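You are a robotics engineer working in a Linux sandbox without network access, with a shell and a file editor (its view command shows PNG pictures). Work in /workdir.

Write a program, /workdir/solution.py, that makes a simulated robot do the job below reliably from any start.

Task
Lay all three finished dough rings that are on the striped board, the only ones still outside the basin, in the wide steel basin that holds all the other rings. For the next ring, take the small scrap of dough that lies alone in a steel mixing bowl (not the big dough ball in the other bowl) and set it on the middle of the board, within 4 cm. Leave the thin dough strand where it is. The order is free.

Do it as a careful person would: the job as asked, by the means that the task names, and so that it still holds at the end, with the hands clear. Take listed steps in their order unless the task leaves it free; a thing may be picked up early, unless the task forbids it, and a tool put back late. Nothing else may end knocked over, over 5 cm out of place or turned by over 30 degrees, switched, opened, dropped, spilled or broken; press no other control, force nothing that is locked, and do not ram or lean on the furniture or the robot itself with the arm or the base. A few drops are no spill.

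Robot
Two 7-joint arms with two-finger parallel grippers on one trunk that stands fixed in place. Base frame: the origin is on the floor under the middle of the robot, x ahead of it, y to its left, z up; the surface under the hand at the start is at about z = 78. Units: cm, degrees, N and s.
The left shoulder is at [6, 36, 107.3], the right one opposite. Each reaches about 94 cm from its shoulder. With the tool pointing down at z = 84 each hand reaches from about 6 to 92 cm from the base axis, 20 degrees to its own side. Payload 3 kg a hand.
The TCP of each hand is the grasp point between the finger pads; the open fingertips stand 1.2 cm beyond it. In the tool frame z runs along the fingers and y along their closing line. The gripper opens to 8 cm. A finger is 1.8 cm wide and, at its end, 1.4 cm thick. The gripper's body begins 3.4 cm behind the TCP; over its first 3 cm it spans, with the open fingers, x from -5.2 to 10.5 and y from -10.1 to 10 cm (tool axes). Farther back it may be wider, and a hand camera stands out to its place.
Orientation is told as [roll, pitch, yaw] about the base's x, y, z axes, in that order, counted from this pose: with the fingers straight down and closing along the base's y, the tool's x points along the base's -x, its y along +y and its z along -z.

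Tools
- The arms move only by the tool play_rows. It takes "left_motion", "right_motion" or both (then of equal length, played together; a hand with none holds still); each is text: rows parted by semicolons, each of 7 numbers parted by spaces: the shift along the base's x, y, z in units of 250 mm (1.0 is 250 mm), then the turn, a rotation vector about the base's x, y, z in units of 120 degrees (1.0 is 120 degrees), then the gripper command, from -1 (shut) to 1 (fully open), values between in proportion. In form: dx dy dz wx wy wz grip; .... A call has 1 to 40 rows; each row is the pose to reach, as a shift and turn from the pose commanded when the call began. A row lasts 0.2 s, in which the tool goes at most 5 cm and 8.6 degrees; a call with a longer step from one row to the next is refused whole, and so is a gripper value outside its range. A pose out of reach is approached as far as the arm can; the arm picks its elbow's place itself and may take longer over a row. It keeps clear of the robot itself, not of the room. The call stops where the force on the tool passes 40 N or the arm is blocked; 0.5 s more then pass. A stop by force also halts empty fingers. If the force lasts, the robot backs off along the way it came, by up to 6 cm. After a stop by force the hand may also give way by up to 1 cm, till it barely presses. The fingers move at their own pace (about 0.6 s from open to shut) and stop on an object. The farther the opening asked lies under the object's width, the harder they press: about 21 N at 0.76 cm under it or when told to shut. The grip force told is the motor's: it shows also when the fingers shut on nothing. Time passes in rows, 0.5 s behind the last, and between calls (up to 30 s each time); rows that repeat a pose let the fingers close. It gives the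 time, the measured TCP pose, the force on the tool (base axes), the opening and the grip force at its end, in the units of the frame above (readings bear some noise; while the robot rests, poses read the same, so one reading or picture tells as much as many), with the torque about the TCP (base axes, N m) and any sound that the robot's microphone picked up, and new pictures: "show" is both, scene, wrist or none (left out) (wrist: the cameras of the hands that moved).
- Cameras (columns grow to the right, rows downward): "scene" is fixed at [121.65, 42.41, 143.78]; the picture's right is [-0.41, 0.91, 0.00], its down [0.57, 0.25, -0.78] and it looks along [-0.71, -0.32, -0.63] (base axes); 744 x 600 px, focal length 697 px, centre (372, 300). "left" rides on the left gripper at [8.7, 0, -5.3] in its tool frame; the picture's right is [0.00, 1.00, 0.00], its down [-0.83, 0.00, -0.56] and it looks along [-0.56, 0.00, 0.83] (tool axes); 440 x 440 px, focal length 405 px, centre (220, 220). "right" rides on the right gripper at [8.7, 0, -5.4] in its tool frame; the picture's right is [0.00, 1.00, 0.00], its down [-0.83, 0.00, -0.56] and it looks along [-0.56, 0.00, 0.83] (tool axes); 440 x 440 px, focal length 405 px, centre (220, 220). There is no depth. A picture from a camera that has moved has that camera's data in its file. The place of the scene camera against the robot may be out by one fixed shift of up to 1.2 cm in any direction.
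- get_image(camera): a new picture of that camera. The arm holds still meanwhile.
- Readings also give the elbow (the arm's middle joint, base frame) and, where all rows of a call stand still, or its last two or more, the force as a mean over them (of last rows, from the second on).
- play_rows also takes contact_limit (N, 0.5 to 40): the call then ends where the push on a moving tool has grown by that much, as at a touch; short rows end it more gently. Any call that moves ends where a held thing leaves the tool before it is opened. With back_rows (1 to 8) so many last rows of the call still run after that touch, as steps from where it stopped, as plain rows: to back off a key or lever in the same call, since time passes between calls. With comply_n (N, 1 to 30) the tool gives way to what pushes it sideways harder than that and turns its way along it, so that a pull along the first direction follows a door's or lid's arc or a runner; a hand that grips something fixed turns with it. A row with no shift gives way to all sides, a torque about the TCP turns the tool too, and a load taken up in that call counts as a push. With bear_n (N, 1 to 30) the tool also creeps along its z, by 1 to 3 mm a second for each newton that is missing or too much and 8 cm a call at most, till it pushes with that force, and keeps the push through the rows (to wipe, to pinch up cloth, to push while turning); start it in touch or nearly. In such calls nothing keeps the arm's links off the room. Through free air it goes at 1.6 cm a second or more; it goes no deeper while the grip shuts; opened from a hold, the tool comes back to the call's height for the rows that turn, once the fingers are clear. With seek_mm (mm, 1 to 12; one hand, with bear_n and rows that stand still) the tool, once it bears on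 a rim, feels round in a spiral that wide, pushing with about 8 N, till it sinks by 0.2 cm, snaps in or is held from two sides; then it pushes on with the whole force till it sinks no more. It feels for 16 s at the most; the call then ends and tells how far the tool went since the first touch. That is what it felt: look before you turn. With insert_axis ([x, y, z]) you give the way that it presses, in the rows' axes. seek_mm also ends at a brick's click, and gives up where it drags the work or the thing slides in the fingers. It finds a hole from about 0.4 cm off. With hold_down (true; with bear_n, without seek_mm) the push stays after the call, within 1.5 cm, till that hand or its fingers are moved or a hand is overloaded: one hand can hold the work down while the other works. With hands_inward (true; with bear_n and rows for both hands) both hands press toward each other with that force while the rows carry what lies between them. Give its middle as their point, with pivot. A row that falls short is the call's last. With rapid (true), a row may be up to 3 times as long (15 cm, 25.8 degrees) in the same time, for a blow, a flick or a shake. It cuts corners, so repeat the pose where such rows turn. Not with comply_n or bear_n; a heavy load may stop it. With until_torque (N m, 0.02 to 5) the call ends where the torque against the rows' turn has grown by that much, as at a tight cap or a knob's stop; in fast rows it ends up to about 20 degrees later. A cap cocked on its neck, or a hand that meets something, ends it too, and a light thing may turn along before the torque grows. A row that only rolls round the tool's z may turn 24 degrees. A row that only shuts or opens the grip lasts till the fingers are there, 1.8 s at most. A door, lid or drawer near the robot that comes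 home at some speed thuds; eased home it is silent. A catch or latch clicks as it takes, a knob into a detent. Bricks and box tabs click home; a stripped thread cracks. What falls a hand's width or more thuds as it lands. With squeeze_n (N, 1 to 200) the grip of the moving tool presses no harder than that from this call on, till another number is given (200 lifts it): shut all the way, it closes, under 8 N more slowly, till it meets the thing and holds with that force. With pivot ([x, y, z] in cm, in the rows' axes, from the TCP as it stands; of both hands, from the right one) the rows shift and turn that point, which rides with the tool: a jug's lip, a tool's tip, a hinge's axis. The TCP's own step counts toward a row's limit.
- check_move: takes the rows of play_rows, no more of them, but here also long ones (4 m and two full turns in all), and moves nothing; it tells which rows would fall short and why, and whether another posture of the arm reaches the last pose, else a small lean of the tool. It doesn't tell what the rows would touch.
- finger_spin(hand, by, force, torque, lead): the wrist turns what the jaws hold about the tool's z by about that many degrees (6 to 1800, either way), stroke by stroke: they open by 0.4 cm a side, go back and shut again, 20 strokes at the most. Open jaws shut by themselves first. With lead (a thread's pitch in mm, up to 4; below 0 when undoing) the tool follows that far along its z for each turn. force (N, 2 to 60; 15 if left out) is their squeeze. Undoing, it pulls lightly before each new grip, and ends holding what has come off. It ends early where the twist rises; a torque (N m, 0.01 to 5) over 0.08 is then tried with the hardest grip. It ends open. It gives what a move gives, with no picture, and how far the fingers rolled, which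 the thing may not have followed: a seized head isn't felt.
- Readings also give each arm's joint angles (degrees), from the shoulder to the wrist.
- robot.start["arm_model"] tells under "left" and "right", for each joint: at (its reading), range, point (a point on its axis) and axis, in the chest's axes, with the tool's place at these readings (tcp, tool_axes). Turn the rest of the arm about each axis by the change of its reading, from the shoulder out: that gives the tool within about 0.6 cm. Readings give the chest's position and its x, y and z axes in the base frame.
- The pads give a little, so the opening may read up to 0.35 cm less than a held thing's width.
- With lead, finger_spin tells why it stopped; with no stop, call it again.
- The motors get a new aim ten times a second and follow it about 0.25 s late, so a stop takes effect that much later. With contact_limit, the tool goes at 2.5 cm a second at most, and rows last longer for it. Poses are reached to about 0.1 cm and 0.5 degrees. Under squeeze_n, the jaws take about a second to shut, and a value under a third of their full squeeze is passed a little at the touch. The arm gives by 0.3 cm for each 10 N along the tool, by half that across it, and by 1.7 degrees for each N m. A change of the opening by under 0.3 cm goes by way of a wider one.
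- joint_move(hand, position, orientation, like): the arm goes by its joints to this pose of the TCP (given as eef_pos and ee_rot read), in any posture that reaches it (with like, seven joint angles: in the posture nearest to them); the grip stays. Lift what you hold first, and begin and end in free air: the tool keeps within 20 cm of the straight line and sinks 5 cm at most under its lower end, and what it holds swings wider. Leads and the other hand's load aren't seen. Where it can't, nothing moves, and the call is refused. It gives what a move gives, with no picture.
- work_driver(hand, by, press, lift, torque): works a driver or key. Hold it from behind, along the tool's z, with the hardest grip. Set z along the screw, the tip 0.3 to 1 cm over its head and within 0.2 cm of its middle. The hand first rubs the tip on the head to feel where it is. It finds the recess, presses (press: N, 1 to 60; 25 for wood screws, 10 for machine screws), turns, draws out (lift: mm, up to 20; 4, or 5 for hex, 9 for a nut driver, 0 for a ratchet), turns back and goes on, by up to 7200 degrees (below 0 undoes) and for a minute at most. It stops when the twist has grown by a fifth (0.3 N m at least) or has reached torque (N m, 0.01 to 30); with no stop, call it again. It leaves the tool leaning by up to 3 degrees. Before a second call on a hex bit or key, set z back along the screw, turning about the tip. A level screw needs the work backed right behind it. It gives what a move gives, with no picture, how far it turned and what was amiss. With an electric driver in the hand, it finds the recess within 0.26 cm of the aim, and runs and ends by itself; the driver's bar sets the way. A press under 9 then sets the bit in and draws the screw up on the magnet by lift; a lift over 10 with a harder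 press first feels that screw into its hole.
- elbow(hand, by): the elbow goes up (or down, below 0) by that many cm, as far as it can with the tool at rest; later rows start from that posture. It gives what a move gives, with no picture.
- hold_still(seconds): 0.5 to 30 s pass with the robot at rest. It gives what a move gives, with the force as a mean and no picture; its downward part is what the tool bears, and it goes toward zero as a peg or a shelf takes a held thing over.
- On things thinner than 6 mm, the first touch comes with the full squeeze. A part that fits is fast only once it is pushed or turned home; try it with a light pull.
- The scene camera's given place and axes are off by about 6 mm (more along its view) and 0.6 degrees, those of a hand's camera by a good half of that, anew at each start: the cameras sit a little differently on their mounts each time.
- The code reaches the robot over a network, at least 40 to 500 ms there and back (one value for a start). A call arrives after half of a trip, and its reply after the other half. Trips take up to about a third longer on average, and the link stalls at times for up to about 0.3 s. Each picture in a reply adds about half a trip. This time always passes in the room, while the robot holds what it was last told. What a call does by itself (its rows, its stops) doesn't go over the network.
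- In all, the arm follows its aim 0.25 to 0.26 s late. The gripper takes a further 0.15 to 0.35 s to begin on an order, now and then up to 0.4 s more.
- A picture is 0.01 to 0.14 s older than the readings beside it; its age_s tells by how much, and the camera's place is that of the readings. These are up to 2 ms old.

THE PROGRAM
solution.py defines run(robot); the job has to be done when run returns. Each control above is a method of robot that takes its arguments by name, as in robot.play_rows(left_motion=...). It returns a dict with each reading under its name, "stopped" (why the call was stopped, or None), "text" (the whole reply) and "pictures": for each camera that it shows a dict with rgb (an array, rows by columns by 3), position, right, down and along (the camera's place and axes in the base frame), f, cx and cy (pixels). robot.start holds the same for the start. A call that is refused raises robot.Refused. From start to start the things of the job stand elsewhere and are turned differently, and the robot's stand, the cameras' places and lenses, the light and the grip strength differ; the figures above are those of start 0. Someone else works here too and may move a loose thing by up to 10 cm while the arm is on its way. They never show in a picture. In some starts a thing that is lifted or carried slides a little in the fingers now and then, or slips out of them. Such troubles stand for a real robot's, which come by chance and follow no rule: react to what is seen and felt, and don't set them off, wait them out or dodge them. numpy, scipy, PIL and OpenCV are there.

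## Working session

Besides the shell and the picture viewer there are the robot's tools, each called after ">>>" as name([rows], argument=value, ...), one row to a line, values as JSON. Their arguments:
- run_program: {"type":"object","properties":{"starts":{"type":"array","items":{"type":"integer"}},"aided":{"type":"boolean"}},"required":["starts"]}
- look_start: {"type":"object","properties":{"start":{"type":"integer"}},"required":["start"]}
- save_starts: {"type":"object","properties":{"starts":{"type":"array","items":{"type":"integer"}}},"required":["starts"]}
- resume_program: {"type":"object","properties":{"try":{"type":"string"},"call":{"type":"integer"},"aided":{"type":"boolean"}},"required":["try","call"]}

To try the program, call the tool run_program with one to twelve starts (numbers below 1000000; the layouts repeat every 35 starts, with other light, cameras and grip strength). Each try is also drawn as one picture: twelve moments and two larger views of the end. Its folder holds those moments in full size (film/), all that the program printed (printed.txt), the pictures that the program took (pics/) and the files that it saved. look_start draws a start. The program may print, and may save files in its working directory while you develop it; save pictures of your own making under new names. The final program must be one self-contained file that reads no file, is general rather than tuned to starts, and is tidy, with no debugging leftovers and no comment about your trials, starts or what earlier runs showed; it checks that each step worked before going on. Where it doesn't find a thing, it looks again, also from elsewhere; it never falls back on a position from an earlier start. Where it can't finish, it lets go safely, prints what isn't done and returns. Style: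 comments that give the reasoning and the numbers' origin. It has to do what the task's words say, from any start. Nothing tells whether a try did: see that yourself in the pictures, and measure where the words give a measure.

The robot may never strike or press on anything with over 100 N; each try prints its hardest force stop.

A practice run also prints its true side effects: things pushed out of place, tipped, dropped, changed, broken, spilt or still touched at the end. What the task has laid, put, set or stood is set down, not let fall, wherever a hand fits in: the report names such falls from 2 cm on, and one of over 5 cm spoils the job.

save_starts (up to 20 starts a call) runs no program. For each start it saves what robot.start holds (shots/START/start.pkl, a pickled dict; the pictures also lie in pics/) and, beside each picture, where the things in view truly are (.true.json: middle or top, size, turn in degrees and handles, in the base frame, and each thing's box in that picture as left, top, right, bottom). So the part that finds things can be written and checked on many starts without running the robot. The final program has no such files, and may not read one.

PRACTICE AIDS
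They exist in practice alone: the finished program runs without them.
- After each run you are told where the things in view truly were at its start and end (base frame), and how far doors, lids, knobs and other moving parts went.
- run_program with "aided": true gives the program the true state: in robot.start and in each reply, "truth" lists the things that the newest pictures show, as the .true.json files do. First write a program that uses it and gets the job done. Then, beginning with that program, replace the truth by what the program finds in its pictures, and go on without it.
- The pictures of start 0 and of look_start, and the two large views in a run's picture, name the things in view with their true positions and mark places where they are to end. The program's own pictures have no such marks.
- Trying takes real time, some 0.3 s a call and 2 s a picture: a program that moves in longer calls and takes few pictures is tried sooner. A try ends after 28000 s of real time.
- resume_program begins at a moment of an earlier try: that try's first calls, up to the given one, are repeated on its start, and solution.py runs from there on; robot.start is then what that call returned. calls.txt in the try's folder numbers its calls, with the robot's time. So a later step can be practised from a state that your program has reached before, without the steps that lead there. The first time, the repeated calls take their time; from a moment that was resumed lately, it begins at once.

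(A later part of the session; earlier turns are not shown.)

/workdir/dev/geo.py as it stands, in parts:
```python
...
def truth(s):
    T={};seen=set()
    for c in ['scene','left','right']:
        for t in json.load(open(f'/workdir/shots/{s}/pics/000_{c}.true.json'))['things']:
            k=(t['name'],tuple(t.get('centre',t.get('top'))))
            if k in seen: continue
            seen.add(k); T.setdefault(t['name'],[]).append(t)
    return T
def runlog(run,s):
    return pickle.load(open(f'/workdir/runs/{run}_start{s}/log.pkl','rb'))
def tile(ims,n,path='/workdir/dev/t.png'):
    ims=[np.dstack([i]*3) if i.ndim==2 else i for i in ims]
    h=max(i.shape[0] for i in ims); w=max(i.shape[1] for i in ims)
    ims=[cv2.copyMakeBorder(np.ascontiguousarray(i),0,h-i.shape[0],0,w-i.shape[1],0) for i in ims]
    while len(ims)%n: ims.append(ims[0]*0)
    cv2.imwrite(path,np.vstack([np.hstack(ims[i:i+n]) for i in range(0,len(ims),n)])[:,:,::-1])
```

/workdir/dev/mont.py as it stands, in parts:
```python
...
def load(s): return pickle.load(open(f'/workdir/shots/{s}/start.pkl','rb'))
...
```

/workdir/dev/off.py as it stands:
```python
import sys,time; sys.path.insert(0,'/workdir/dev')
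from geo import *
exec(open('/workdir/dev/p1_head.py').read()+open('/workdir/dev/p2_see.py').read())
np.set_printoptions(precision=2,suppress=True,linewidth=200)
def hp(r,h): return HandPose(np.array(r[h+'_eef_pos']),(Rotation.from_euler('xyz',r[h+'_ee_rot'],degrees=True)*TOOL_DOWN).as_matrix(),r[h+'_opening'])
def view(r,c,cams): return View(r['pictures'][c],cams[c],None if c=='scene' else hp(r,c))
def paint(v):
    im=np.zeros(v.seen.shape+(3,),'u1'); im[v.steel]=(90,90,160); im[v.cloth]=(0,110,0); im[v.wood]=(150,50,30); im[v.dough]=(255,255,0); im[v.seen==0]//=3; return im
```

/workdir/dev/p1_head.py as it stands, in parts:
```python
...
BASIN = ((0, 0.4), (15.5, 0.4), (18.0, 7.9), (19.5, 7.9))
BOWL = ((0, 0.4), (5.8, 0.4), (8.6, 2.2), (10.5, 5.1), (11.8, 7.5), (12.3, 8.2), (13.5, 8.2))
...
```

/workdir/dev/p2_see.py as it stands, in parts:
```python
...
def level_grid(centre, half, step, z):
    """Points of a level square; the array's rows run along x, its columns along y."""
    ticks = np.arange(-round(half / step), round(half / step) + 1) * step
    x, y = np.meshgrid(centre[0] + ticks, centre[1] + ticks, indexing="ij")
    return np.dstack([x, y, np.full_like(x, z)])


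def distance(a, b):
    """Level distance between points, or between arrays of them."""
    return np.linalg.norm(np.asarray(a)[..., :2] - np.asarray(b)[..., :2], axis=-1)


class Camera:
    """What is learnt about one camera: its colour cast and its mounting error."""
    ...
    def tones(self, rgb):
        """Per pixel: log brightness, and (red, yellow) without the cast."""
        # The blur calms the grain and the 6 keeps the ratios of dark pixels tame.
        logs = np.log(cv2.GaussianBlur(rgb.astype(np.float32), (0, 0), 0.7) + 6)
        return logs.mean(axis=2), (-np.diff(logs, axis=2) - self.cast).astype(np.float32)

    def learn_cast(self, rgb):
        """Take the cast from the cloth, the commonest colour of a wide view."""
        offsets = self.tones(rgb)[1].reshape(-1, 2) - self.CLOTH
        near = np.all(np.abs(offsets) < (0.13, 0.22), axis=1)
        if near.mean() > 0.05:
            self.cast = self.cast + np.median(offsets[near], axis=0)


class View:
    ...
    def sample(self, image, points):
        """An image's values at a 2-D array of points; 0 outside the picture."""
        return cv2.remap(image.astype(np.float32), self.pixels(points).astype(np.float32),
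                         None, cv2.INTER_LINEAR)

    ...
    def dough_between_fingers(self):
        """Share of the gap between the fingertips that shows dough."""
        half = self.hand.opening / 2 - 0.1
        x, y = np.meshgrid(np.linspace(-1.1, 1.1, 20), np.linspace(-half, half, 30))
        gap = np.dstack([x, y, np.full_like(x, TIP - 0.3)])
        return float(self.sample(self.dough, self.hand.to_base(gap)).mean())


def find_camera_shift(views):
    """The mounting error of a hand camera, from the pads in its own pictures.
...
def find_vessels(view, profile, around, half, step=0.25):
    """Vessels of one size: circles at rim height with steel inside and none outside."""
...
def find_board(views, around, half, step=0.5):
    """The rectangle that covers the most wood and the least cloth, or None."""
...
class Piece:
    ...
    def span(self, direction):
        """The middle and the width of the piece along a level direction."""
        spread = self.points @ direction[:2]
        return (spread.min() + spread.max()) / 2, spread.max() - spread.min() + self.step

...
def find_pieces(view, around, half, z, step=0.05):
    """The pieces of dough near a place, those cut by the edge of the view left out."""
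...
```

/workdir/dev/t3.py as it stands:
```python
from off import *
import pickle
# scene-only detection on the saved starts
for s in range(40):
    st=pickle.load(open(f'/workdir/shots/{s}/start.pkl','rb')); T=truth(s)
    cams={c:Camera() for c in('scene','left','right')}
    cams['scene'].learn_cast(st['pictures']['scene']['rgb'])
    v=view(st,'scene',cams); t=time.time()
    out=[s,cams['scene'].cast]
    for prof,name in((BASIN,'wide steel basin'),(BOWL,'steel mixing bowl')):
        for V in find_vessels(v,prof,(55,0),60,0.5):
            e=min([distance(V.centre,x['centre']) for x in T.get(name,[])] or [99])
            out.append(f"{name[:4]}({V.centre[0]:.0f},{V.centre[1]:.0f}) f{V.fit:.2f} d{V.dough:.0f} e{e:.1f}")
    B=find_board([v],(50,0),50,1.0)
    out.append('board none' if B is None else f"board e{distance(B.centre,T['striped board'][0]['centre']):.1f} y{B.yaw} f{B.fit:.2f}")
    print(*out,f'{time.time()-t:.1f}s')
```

```bash
cd /workdir/dev; sed -i "s/T\['striped board'\]\[0\]\['centre'\]/T['striped board'][0].get('centre',T['striped board'][0].get('top'))/; s/x\['centre'\]) for x/x.get('centre',x.get('top'))) for x/" t3.py; python3 t3.py
```

```text
0 [-0.01 -0.03] wide(69,-7) f0.80 d78 e0.6 stee(56,58) f0.71 d73 e99.0 stee(71,33) f0.78 d5 e99.0 board e0.0 y93 f0.74 0.1s
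1 [0.02 0.01] wide(52,-50) f0.45 d0 e41.5 wide(68,-14) f0.80 d53 e1.2 stee(56,51) f0.75 d84 e1.6 stee(70,27) f0.81 d5 e1.1 board e1.5 y96 f0.74 0.1s
2 [-0.01 -0.06] wide(51,-60) f0.45 d0 e41.0 wide(68,-22) f0.74 d35 e1.2 stee(55,42) f0.74 d79 e1.0 stee(70,18) f0.76 d5 e1.0 board e1.0 y90 f0.77 0.2s
3 [0.01 0.02] wide(68,-20) f0.64 d45 e2.8 stee(56,46) f0.76 d92 e1.6 stee(70,21) f0.75 d4 e2.1 board e2.2 y93 f0.81 0.1s
4 [0.01 0.06] wide(54,-44) f0.56 d0 e39.3 wide(70,-7) f0.77 d66 e1.4 stee(58,57) f0.81 d71 e2.5 stee(73,33) f0.78 d5 e2.0 board e3.0 y87 f0.85 0.1s
5 [-0.01 -0.05] wide(52,-50) f0.50 d0 e41.5 wide(68,-13) f0.61 d91 e0.9 stee(56,53) f0.68 d89 e0.7 stee(70,28) f0.71 d5 e28.0 board e1.0 y93 f0.80 0.1s
6 [0.02 0.03] wide(68,-22) f0.66 d27 e1.6 stee(54,44) f0.54 d17 e31.3 stee(70,20) f0.58 d7 e2.1 board e2.2 y93 f0.69 0.1s
7 [-0.03 -0.05] wide(52,-56) f0.51 d0 e41.5 wide(68,-18) f0.66 d115 e0.7 stee(56,48) f0.71 d16 e99.0 stee(70,23) f0.76 d5 e99.0 board e0.0 y87 f0.77 0.1s
8 [0.03 0.05] wide(68,-7) f0.75 d87 e0.5 stee(56,58) f0.71 d84 e0.5 stee(71,33) f0.78 d5 e0.0 board e0.5 y93 f0.74 0.1s
9 [-0.    0.05] wide(54,-50) f0.53 d0 e40.3 wide(70,-13) f0.81 d59 e1.4 stee(58,51) f0.79 d55 e2.1 stee(72,27) f0.77 d5 e1.4 board e2.5 y93 f0.76 0.1s
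10 [ 0.01 -0.03] wide(53,-60) f0.49 d0 e41.1 wide(69,-23) f0.76 d54 e0.6 stee(56,42) f0.76 d90 e0.5 stee(71,18) f0.78 d4 e29.2 board e1.0 y93 f0.83 0.1s
11 [0.03 0.01] wide(54,-56) f0.53 d0 e40.7 wide(70,-18) f0.80 d30 e0.9 stee(56,47) f0.71 d33 e0.7 stee(72,22) f0.74 d5 e0.7 board e1.4 y93 f0.75 0.1s
12 [0.04 0.07] wide(52,-50) f0.51 d0 e41.3 wide(68,-13) f0.74 d30 e1.3 stee(54,52) f0.68 d72 e1.5 stee(70,28) f0.69 d5 e1.5 board e1.0 y96 f0.78 0.1s
13 [-0.01  0.04] wide(69,-22) f0.72 d48 e1.0 stee(52,-52) f0.44 d0 e72.5 stee(57,44) f0.65 d68 e1.8 stee(72,19) f0.76 d6 e1.1 board e1.4 y96 f0.74 0.1s
14 [-0.01  0.02] wide(69,-17) f0.74 d50 e0.6 stee(56,48) f0.73 d61 e28.7 stee(71,23) f0.75 d5 e0.0 board e0.0 y93 f0.86 0.1s
15 [-0.    0.02] wide(52,-60) f0.46 d0 e40.4 wide(69,-22) f0.72 d19 e0.3 stee(57,43) f0.70 d74 e99.0 stee(72,18) f0.73 d5 e99.0 board e0.0 y93 f0.79 0.1s
16 [-0.04 -0.02] wide(70,-17) f0.70 d24 e0.9 stee(57,46) f0.78 d73 e1.4 stee(72,22) f0.77 d5 e0.7 board e1.1 y93 f0.82 0.1s
17 [-0. -0.] wide(53,-60) f0.57 d0 e40.2 wide(68,-22) f0.78 d56 e0.5 stee(56,44) f0.53 d86 e1.1 stee(70,19) f0.73 d4 e1.1 stee(121,42) f0.47 d0 e55.7 board e0.0 y93 f0.83 0.1s
18 [0.04 0.06] wide(51,-53) f0.47 d0 e39.7 wide(67,-16) f0.79 d47 e2.3 stee(54,49) f0.75 d90 e2.1 stee(70,24) f0.78 d4 e2.1 board e2.2 y93 f0.80 0.1s
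19 [0.02 0.02] wide(54,-58) f0.42 d0 e38.6 wide(70,-22) f0.74 d32 e1.3 stee(58,42) f0.75 d48 e1.5 stee(72,18) f0.79 d5 e1.1 board e2.0 y96 f0.67 0.1s
20 [0.01 0.03] wide(52,-54) f0.48 d0 e40.8 wide(68,-18) f0.70 d66 e1.2 stee(54,48) f0.58 d87 e2.7 stee(69,24) f0.69 d5 e2.1 board e2.0 y96 f0.78 0.1s
21 [-0.02  0.03] wide(70,-22) f0.73 d35 e1.9 stee(59,42) f0.74 d59 e3.0 stee(73,18) f0.79 d6 e2.0 board e3.0 y93 f0.75 0.1s
22 [0.05 0.03] wide(51,-55) f0.46 d0 e41.5 wide(68,-18) f0.54 d21 e1.2 stee(54,48) f0.55 d51 e99.0 stee(70,24) f0.61 d6 e99.0 board e2.0 y90 f0.79 0.1s
23 [-0.    0.03] wide(68,-24) f0.72 d118 e1.0 stee(55,40) f0.63 d55 e2.2 board e2.2 y93 f0.82 0.1s
24 [-0.02 -0.05] wide(53,-54) f0.42 d0 e39.7 wide(69,-17) f0.81 d51 e0.6 stee(57,48) f0.78 d86 e1.0 stee(72,23) f0.81 d4 e0.5 board e1.0 y93 f0.80 0.1s
25 [-0.03  0.02] wide(69,-22) f0.74 d46 e0.6 stee(57,42) f0.81 d66 e1.0 stee(72,18) f0.80 d5 e0.5 board e1.0 y93 f0.76 0.1s
26 [-0.   -0.01] wide(68,-18) f0.74 d19 e0.7 stee(54,47) f0.80 d92 e1.6 stee(70,23) f0.81 d4 e1.0 board e1.4 y93 f0.85 0.1s
27 [ 0.   -0.01] wide(52,-56) f0.52 d0 e42.4 wide(68,-19) f0.76 d34 e1.5 stee(56,46) f0.63 d86 e2.1 stee(71,22) f0.82 d4 e1.5 board e2.0 y93 f0.82 0.1s
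28 [-0.05 -0.03] wide(51,-53) f0.59 d0 e39.7 wide(68,-16) f0.74 d84 e1.6 stee(56,48) f0.67 d8 e0.5 stee(70,23) f0.79 d5 e1.0 board e1.0 y87 f0.76 0.1s
29 [0.05 0.03] wide(70,-18) f0.74 d18 e1.3 stee(56,46) f0.81 d88 e1.6 stee(72,22) f0.80 d5 e1.1 board e2.2 y93 f0.83 0.1s
30 [0.09 0.04] wide(53,-53) f0.64 d0 e38.8 wide(69,-16) f0.80 d79 e1.5 stee(56,48) f0.70 d88 e1.1 stee(70,24) f0.80 d4 e27.6 board e1.0 y93 f0.79 0.1s
31 [0.03 0.03] wide(53,-54) f0.45 d0 e39.7 wide(69,-17) f0.81 d52 e0.6 stee(58,48) f0.75 d82 e1.5 stee(72,23) f0.82 d5 e1.0 board e1.0 y93 f0.76 0.1s
32 [0.02 0.07] wide(52,-56) f0.46 d0 e41.7 wide(68,-18) f0.76 d36 e1.3 stee(54,46) f0.74 d74 e1.8 stee(70,22) f0.75 d5 e1.4 board e1.4 y96 f0.81 0.1s
33 [ 0.   -0.08] wide(68,-14) f0.51 d61 e3.5 stee(56,49) f0.69 d26 e1.5 stee(71,25) f0.78 d5 e2.0 board e3.0 y93 f0.76 0.1s
34 [0.02 0.  ] wide(54,-54) f0.49 d0 e39.5 wide(70,-17) f0.79 d61 e0.9 stee(56,48) f0.70 d88 e0.5 stee(72,24) f0.78 d4 e0.7 board e1.0 y93 f0.77 0.1s
35 [ 0.01 -0.03] wide(69,-8) f0.76 d63 e1.0 stee(56,56) f0.62 d30 e1.0 stee(71,32) f0.79 d6 e1.0 board e1.0 y93 f0.69 0.1s
36 [-0.02  0.  ] wide(68,-12) f0.78 d24 e0.5 stee(56,52) f0.68 d51 e0.0 stee(71,28) f0.80 d6 e0.0 board e0.0 y93 f0.72 0.1s
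37 [-0.01  0.02] wide(70,-22) f0.78 d54 e0.9 stee(57,42) f0.80 d86 e1.0 stee(72,18) f0.79 d4 e29.3 board e1.0 y93 f0.78 0.1s
38 [ 0.03 -0.05] wide(68,-17) f0.71 d1 e0.9 stee(56,48) f0.67 d65 e0.0 stee(71,24) f0.76 d5 e0.5 board e0.0 y93 f0.68 0.1s
39 [-0.  0.] wide(52,-44) f0.53 d0 e40.8 wide(68,-8) f0.76 d81 e0.7 stee(56,58) f0.71 d87 e99.0 stee(70,34) f0.80 d4 e99.0 board e1.0 y87 f0.78 0.1s
```

```bash
cd /workdir/dev; cat > t4.py <<'EOF'
from off import *
for s in range(1,9):
    L=runlog('005',s); r=dict(L[::-1])['survey']; cams={c:Camera() for c in('scene','left','right')}
    for c in cams: cams[c].learn_cast(r['pictures'][c]['rgb'])
    for h in('left','right'): cams[h].shift=find_camera_shift([view(r,h,cams)])
    B0=truth(s)['striped board'][0]['top'] if 'top' in truth(s)['striped board'][0] else truth(s)['striped board'][0]['centre']; y0=round(B0[1]); 
    TT={'basin':(68.7,y0-35.5),'bowl':(71,y0+5),'ball':(56,y0+29.5),'empty':(52.5,y0-72.8)}
    print('start',s,y0)
    seen=set()
    for tag,q in L:
        for h in('left','right'):
            if h not in q['pictures']: continue
            v=view(q,h,cams)
            if tag in('survey','bowl_high','end','scrap_high') or (tag=='basin_high' and tag not in seen):
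                seen.add(tag); out=[]
                for prof in(BASIN,BOWL):
                    for V in find_vessels(v,prof,(55,0),60,0.5 if tag=='survey' else .25):
                        n=min(TT,key=lambda k:distance(V.centre,TT[k]))
                        out.append(f"{'B' if prof is BASIN else 'b'}:{n} f{V.fit:.2f} d{V.dough:.0f} e{V.centre-TT[n]}")
                B=find_board([v],(50,0),50,1.0 if tag=='survey' else .5)
                if B: out.append(f"board e{B.centre-(44,y0)} y{B.yaw} f{B.fit:.2f}")
                if s<4 or tag in('survey','bowl_high'): print('  ',tag,h,v.hand.position if s==1 else '',*out)
    print('   between',[(tag[:7],round(view(q,h,cams).dough_between_fingers(),2)) for tag,q in L for h in('left','right') if h in q['pictures'] and tag in('ring_lift','basin_low','basin_after','scrap_lift','board_high')])
EOF
python3 t4.py
```

```text
start 1 23
   survey left [ 35.91  24.99 120.  ] B:basin f0.47 d26 e[-0.2  0. ] b:ball f0.70 d60 e[-0.5 -0.5] b:basin f0.45 d0 e[-2.7  6. ] b:bowl f0.75 d4 e[0. 0.] board e[0. 0.] y87 f0.80
   survey right [ 36.01 -24.81 119.84] B:empty f0.66 d0 e[-0.5 -0.2] B:basin f0.73 d71 e[-0.2  0. ]
   basin_high right [ 65.03 -12.5   89.52]
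   bowl_high left [ 61.1   28.03 103.88] b:bowl f0.79 d5 e[ 0.   -0.25]
   scrap_high left [71.34 28.22 91.22]
   end left [ 36.07  24.86 115.17] b:ball f0.67 d40 e[-0.5 -0.5] b:basin f0.42 d0 e[-2.95  6.  ] b:bowl f0.72 d0 e[-0.25  0.  ] board e[ 0.   -0.25] y93 f0.79
   between [('ring_li', 0.53), ('basin_l', 0.4), ('basin_a', 0.22), ('ring_li', 0.53), ('basin_l', 0.5), ('basin_a', 0.56), ('ring_li', 0.54), ('basin_l', 0.67), ('basin_a', 0.2), ('scrap_l', 0.99), ('board_h', 1.0)]
start 2 13
   survey left  B:basin f0.48 d1 e[0.3 0. ] b:ball f0.76 d81 e[ 0.  -0.5] b:basin f0.41 d0 e[2.3 6. ] b:bowl f0.74 d4 e[0. 0.] board e[ 0. -1.] y90 f0.74
   survey right  B:empty f0.63 d0 e[-0.5  0.3] B:basin f0.74 d67 e[-0.2  0. ] b:bowl f0.47 d0 e[ 0.  -0.5]
   basin_high right 
   bowl_high left  b:ball f0.44 d0 e[-0.25 -0.5 ] b:bowl f0.78 d5 e[0. 0.]
   scrap_high left 
   end left  b:ball f0.72 d83 e[ 0.   -0.25] b:bowl f0.69 d0 e[0. 0.] board e[0. 0.] y87 f0.72
   between [('ring_li', 0.58), ('basin_l', 0.53), ('basin_a', 0.3), ('ring_li', 0.57), ('basin_l', 0.52), ('basin_a', 0.48), ('ring_li', 0.56), ('basin_l', 0.46), ('basin_a', 0.11), ('scrap_l', 0.98), ('board_h', 0.99)]
start 3 18
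   survey left  B:basin f0.52 d23 e[-0.7  0.5] b:ball f0.73 d84 e[0. 0.] b:bowl f0.75 d5 e[0. 0.] board e[0. 0.] y93 f0.80
   survey right  B:empty f0.67 d0 e[-0.5 -0.2] B:basin f0.76 d67 e[-0.2 -0.5]
   basin_high right 
   bowl_high left  b:bowl f0.78 d6 e[0.   0.25]
   scrap_high left 
   end left  b:ball f0.65 d81 e[-0.25  0.  ] b:basin f0.46 d0 e[-1.95  6.75] b:bowl f0.72 d0 e[-0.25  0.25] board e[0.   0.25] y87 f0.80
   between [('ring_li', 0.56), ('basin_l', 0.31), ('basin_a', 0.31), ('ring_li', 0.48), ('basin_l', 0.22), ('basin_a', 0.55), ('ring_li', 0.55), ('basin_l', 0.21), ('basin_a', 0.24), ('scrap_l', 0.97), ('board_h', 0.98)]
start 4 28
   survey left  B:basin f0.52 d36 e[-0.2  0. ] b:ball f0.64 d17 e[ 0.  -0.5] b:basin f0.41 d0 e[-2.7  6. ] b:bowl f0.75 d5 e[ 0.  -0.5] board e[0. 0.] y87 f0.81
   survey right  B:empty f0.72 d0 e[-0.5  0.3] B:basin f0.72 d105 e[-0.2  0. ]
   bowl_high left  b:bowl f0.80 d6 e[ 0.   -0.25]
   between [('ring_li', 0.54), ('basin_l', 0.44), ('basin_a', 0.39), ('ring_li', 0.5), ('basin_l', 0.45), ('basin_a', 0.44), ('ring_li', 0.54), ('basin_l', 0.35), ('basin_a', 0.11), ('scrap_l', 0.0), ('board_h', 0.0)]
start 5 23
   survey left  B:basin f0.46 d24 e[-0.2  0. ] b:ball f0.69 d67 e[ 0.  -0.5] b:basin f0.47 d0 e[-2.2  6.5] b:bowl f0.74 d5 e[0. 0.] board e[0. 0.] y87 f0.79
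   survey right  B:empty f0.68 d0 e[ 0.  -0.2] B:basin f0.72 d55 e[ 0.3 -0.5]
   bowl_high left  b:ball f0.40 d0 e[ 0.  -0.5] b:bowl f0.75 d6 e[ 0.   -0.25]
   between [('ring_li', 0.47), ('basin_l', 0.21), ('basin_a', 0.19), ('ring_li', 0.51), ('basin_l', 0.17), ('basin_a', 0.53), ('ring_li', 0.53), ('basin_l', 0.03), ('basin_a', 0.18), ('scrap_l', 0.0), ('board_h', 0.0)]
start 6 13
   survey left  B:basin f0.46 d0 e[-0.7  0. ] b:ball f0.76 d82 e[-0.5 -0.5] b:basin f0.44 d0 e[0.8 6.5] b:bowl f0.78 d5 e[-0.5  0. ] b:ball f0.42 d0 e[30.   8.5] board e[0. 0.] y93 f0.74
   survey right  B:empty f0.61 d0 e[-0.5  0.3] B:basin f0.75 d62 e[-0.2 -0.5] B:bowl f0.42 d0 e[-2.   5.5] b:bowl f0.50 d0 e[ 0.  -0.5]
   bowl_high left  b:bowl f0.80 d6 e[-0.25  0.  ]
   between [('ring_li', 0.56), ('basin_l', 0.23), ('basin_a', 0.41), ('ring_li', 0.48), ('basin_l', 0.21), ('basin_a', 0.41), ('ring_li', 0.58), ('basin_l', 0.24), ('basin_a', 0.06), ('scrap_l', 0.95), ('board_h', 0.98)]
start 7 18
   survey left  B:basin f0.43 d16 e[-0.7  0. ] b:ball f0.73 d83 e[ 0.  -0.5] b:basin f0.42 d0 e[-0.7  6.5] b:bowl f0.78 d5 e[0. 0.] board e[0. 0.] y87 f0.75
   survey right  B:empty f0.66 d0 e[-0.5 -0.2] B:basin f0.78 d67 e[-0.2 -0.5]
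   bowl_high left  b:ball f0.42 d0 e[ 0.25 -0.25] b:bowl f0.77 d6 e[0. 0.]
   between [('ring_li', 0.5), ('basin_l', 0.48), ('basin_a', 0.37), ('ring_li', 0.0), ('basin_l', 0.0), ('basin_a', 0.47), ('ring_li', 0.48), ('basin_l', 0.37), ('basin_a', 0.14), ('scrap_l', 0.96), ('board_h', 1.0)]
start 8 28
   survey left  B:basin f0.53 d37 e[-0.2  0. ] b:ball f0.63 d13 e[-0.5 -0.5] b:basin f0.41 d0 e[-2.2  6.5] b:bowl f0.80 d5 e[-0.5  0. ] board e[0. 0.] y93 f0.82
   survey right  B:empty f0.72 d0 e[-0.5  0.3] B:basin f0.72 d110 e[-0.2  0. ]
   bowl_high left  b:bowl f0.80 d6 e[0. 0.]
   between [('ring_li', 0.62), ('basin_l', 0.51), ('basin_a', 0.49), ('ring_li', 0.5), ('basin_l', 0.46), ('basin_a', 0.36), ('ring_li', 0.55), ('basin_l', 0.48), ('basin_a', 0.02), ('scrap_l', 0.0), ('board_h', 0.0)]
```

```bash
cd /workdir/dev; cat > t5.py <<'EOF'
from off import *
ims=[]
for s in (3,5,6,4):
    L=runlog('005',s); r=dict(L[::-1])['survey']; cams={c:Camera() for c in('scene','left','right')}
    for c in cams: cams[c].learn_cast(r['pictures'][c]['rgb'])
    for h in('left','right'): cams[h].shift=find_camera_shift([view(r,h,cams)])
    for tag,q in L:
        if tag=='basin_low':
            v=view(q,'right',cams); ims+= [q['pictures']['right']['rgb'][220:,110:330],paint(v)[220:,110:330]]
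tile(ims,6)
EOF
python3 t5.py
```

```text
(no output)
```

View /workdir/dev/t.png

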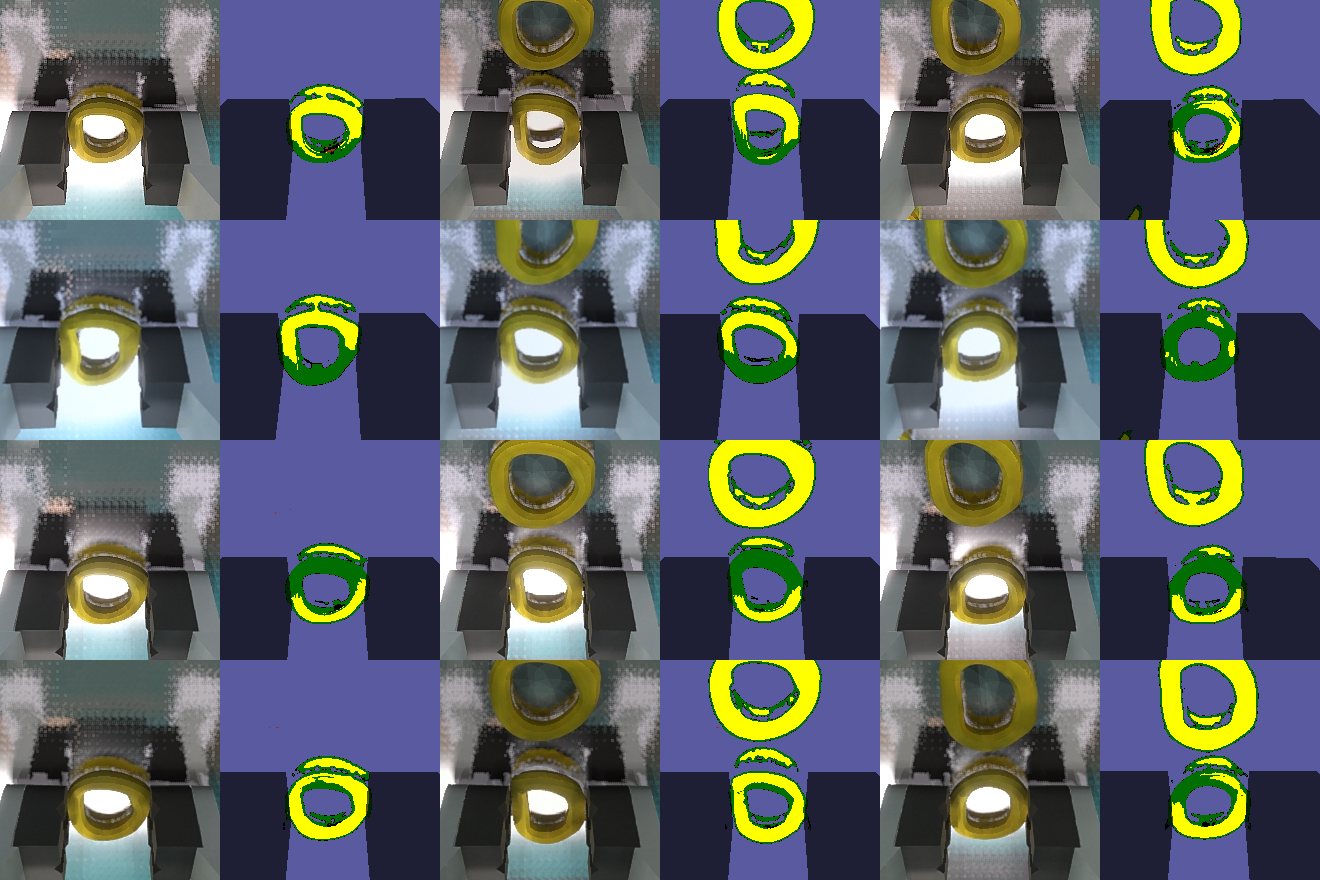

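```bash
cd /workdir; cat runs/*/log.txt runs/*/printed.txt 2>/dev/null | grep -o "stop .*" | sed 's/[0-9.]\+/N/g' | sort | uniq -c | sort -rn | head; python3 - <<'EOF'
import pickle,numpy as np
np.set_printoptions(precision=1,suppress=True,linewidth=200)
A=[]
for s in range(40):
    st=pickle.load(open(f'shots/{s}/start.pkl','rb'))
    A.append(st['left_eef_pos']+st['left_ee_rot']+st['right_eef_pos']+st['right_ee_rot'])
A=np.array(A); print(A.min(0)); print(A.max(0)); print(np.linalg.norm(A[:,:3]-A[:,6:9],axis=1).min())
print([k for k in st])
EOF
sed -n '/^def run/,$p' runs/005_start1/solution.py; head -c 900 runs/008_start3/log.txt 2>/dev/null; grep -h "fall short" -r runs/*/*.txt | head -2 | cut -c1-700
```

```text
    692 stop None
     57 stop stopped in row N (right hand): the force on the tool changed by as much as was asked; the commanded pose now lies on the row's line, as far along as the tool got
     38 stop stopped in row N (left hand): the force on the tool changed by as much as was asked; the commanded pose now lies on the row's line, as far along as the tool got
      6 stop stopped in row N (right hand): the force on the tool passed its limit at N N (the readings are from after the stop); the commanded pose is now the measured one
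      2 stop stopped in row N (left hand): the held thing left the tool; the commanded pose is now the measured one
      1 stop stopped in row N (left hand): the force on the tool passed its limit at N N (the readings are from after the stop); the commanded pose is now the measured one
[ 43.4  18.2 103.7   0.    0.    0.   40.6 -27.5 104.7   0.    0.    0. ]
[ 64.7  41.6 114.4   0.    0.    0.1  67.7  -3.7 114.2   0.    0.    0.1]
36.60994673582577
['stopped', 'text', 'clock', 'left_eef_pos', 'left_ee_rot', 'left_contact_force', 'left_wrist_torque', 'left_opening', 'left_gripper_force', 'left_joint angles', 'left_elbow', 'right_eef_pos', 'right_ee_rot', 'right_contact_force', 'right_wrist_torque', 'right_opening', 'right_gripper_force', 'right_joint angles', 'right_elbow', 'chest position', 'chest axes', 'pictures', 'arm_model']
def run(robot):
    try: job(robot)
    finally: pickle.dump(LOG,open('log.pkl','wb'))
def job(robot):
    st={'last':robot.start}
    L,R=Arm(robot,'left',st),Arm(robot,'right',st)
    K={}
    def note(r,tag):
        LOG.append((tag,r))
        for t in r['truth']:
            if 'centre' not in t: continue
            c=np.array(t['centre']); n=t['name']
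            if n in('dough scrap','striped board','dough strand'):
                if n in K and np.linalg.norm(K[n]-c)>.3: print('CHANGE',tag,n,K[n],c,t.get('yaw'))
                K[n]=c
            if n in('wide steel basin','steel mixing bowl'):
                l=K.setdefault(n,[]); j=[i for i,o in enumerate(l) if np.linalg.norm(o-c)<12]
                if not j: l.append(c)
                else:
                    if np.linalg.norm(l[j[0]]-c)>.3: print('CHANGE',tag,n,l[j[0]],c,t.get('yaw'))
                    l[j[0]]=c
        return [np.array(t['centre']) for t in r['truth'] if t['name']=='dough ring']
    def near(l,g): return min(l,key=lambda c:np.linalg.norm(c[:2]-g[:2])) if l else g
    note(robot.start,'start')
    L.go([36,25,120],opening=4); R.go([36,-25,120],opening=4)
    r=robot.play_rows(left_motion='0 0 0 0 0 0 0',right_motion='0 0 0 0 0 0 0',show='both'); st['last']=r
    rings=[c for c in note(r,'survey') if c[2]>79.5][:3]
    print(rings)
    L.go([36,45,120])
    for i,g in enumerate(rings):
        g2=near(note(R.go([*g[:2],91],rpy(),opening=4,hold=1,show='wrist'),'ring_high'),g)
        if np.linalg.norm(g2-g)>.3: print('CHANGE ring',g,g2)
        g=g2
        R.go([*g[:2],82.5],hold=1)
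        r=R.go([*g[:2],80],step=.5,contact_limit=2)
        g2=near(note(R.go([*g[:2],R.pos[2]+.05],hold=1,show='wrist'),'ring_low'),g)
        if np.linalg.norm(g2-g)>.3: print('CHANGE ring low',g,g2)
        r=R.go(opening=[2.05,1.95,1.9][i],hold=3)
        R.go([*g[:2],81.8],step=.25)
        note(R.go([*g[:2],84],step=2,show='wrist'),'ring_lift')
        R.go([*g[:2],89.5])
        basin=min(K['wide steel basin'],key=lambda c:-c[0])
        p=basin[:2]+[3.6*(i-1),0]
        note(R.go([*p,89.5],show='wrist'),'basin_high')
        basin=min(K['wide steel basin'],key=lambda c:-c[0])
        p=basin[:2]+[3.6*(i-1),0]
        R.go([*p,81])
        r=R.go([*p,79],step=.5,contact_limit=2,show='wrist'); note(r,'basin_low')
        R.go(opening=3.5,hold=2); r=R.go([*p,89],show='wrist'); l=note(r,'basin_after')
        print('RING',i,near(l,p),p)
    R.go([36,-30,115])
    scrap=K['dough scrap']
    note(L.go([scrap[0]-10,scrap[1],104],rpy(),opening=4,show='wrist'),'bowl_high');scrap=K['dough scrap']
    note(L.go([*scrap[:2],91],rpy(y=-90),opening=4,show='wrist'),'scrap_high');scrap=K['dough scrap']
    L.go([*scrap[:2],84],hold=1)
    r=L.go([*scrap[:2],79],step=.5,contact_limit=3)
    note(L.go(L.pos+[0,0,.1],show='wrist'),'scrap_low')
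    r=L.go(opening=1.8,hold=3)
    note(L.go([*scrap[:2],90],step=2,show='wrist'),'scrap_lift')
    board=K['striped board']
    note(L.go([*board[:2],90],show='wrist'),'board_high'); board=K['striped board']; L.go([*board[:2],82.5])
    r=L.go([*board[:2],80],step=.5,contact_limit=2)
    L.go(opening=4,hold=2); L.go([*board[:2],90]); note(L.go([36,25,115],rpy(),show='both'),'end')
 right t 2.8 aim [ 35 -40 115] at [35.0, -40.05, 115.05] [0.2, -0.2, 0.0] F [1.4, -0.1, -0.1] T [0.0, 0.03, -0.02] op 7.98 0.0 stop None
{'stopped': None, 'text': 'left hand would fall short: row 1 (row 1: the arm is stretched; short by 20.2 cm and 0.0 degrees; no clear posture reaches the last pose from here)', 'left hand would fall short': 'row 1 (row 1: the arm is stretched; short by 20.2 cm and 0.0 degrees; no clear posture reaches the last pose from here)', 'truth': [{'name': 'dough scrap', 'centre': [71.2, 23.1, 79.2], 'corners': [[70.2, 22.8, 79.3], [71.4, 21.5, 79.2], [72.5, 23.6, 78.8], [70.9, 24.9, 79.2]], 'top_z': 80.1}, {'name': 'striped board', 'top': [44.0, 18.0, 79.6], 'size': [27.0, 18.0], 'yaw': 90.0}, {'name': 'dough ring', 'centre': [42.0, 9.0, 79.8], 'corners': [[41.0, 8.5, 80.0], [42.7, 8.1, 79.6], [43.0, 9.5, 79.6], [41.3, 9.9, 79.6]], 'top_z': 80.0}, {'name': 'basi{'stopped': None, 'text': 'left hand would fall short: row 1 (row 1: the arm is stretched; short by 20.2 cm and 0.0 degrees; no clear posture reaches the last pose from here)', 'left hand would fall short': 'row 1 (row 1: the arm is stretched; short by 20.2 cm and 0.0 degrees; no clear posture reaches the last pose from here)', 'truth': [{'name': 'dough scrap', 'centre': [71.2, 23.1, 79.2], 'corners': [[70.2, 22.8, 79.3], [71.4, 21.5, 79.2], [72.5, 23.6, 78.8], [70.9, 24.9, 79.2]], 'top_z': 80.1}, {'name': 'striped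 board', 'top': [44.0, 18.0, 79.6], 'size': [27.0, 18.0], 'yaw': 90.0}, {'name': 'dough ring', 'centre': [42.0, 9.0, 79.8], 'corners': [[41.0, 8.5, 80.0], [42.7, 8.1, 79.6], [43.0,
```

```bash
cd /workdir/dev; cat > t6.py <<'EOF'
from off import *
ims=[]
for s in (1,4):
    L=runlog('005',s); r=dict(L[::-1])['survey']; cams={c:Camera() for c in('scene','left','right')}
    for c in cams: cams[c].learn_cast(r['pictures'][c]['rgb'])
    for h in('left','right'): cams[h].shift=find_camera_shift([view(r,h,cams)])
    v=view(r,'left',cams); y0={1:23,4:28}[s]
    g=level_grid((44,y0),20,0.0625,79.6)
    im=v.sample(r['pictures']['left']['rgb'],g).astype('u1')
    for sz,c in(((30,21),(255,0,0)),((27,18),(0,0,255))):
        cv2.rectangle(im,(320-sz[0]*8,320-sz[1]*8),(320+sz[0]*8,320+sz[1]*8),c,1)
    ims.append(im)
tile(ims,2)
# sensitivity of the scrap's width to the threshold
for thr in(.95,.8,.7,.6,.5):
    W=[];R=[]
    for s in range(1,9):
        L=runlog('005',s); r=dict(L[::-1])['survey']; cams={c:Camera() for c in('scene','left','right')}
        for c in cams: cams[c].learn_cast(r['pictures'][c]['rgb'])
        for tag,q in L:
            if tag=='scrap_high':
                v=view(q,'left',cams); _,col=cams['left'].tones(q['pictures']['left']['rgb']); v.dough=(col[...,1]>thr)&(col[...,0]<.3)
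                P=find_pieces(v,v.hand.position,4,79.3); p=max(P,key=lambda p:p.area); W.append((p.span(v.hand.axes[:,1])[1],p.area))
            if tag=='basin_low':
                v=view(q,'right',cams); _,col=cams['right'].tones(q['pictures']['right']['rgb']); v.dough=(col[...,1]>thr)&(col[...,0]<.3); R.append(v.dough_between_fingers())
    print(thr,np.array(W).T,np.sort(R)[:5])
EOF
python3 t6.py
```

```text
0.95 [[2.3  2.15 2.25 2.3  2.3  2.3  2.35 2.5 ]
 [5.73 5.11 5.2  5.69 5.57 5.61 5.78 6.52]] [0.   0.02 0.04 0.05 0.06]
0.8 [[2.35 2.2  2.3  2.35 2.35 2.35 2.4  2.5 ]
 [6.   5.38 5.44 5.9  5.83 5.81 5.99 6.77]] [0.   0.08 0.1  0.13 0.13]
0.7 [[2.4  2.25 2.3  2.4  2.35 2.35 2.4  2.55]
 [6.16 5.53 5.55 6.03 5.94 5.97 6.1  6.88]] [0.   0.15 0.17 0.17 0.19]
0.6 [[2.4  2.25 2.35 2.4  2.4  2.4  2.45 2.55]
 [6.32 5.68 5.67 6.15 6.12 6.1  6.27 7.07]] [0.   0.2  0.23 0.24 0.24]
0.5 [[2.45 2.3  2.35 2.45 2.4  2.4  2.45 2.6 ]
 [6.47 5.81 5.81 6.28 6.26 6.2  6.37 7.2 ]] [0.   0.22 0.25 0.25 0.27]
```

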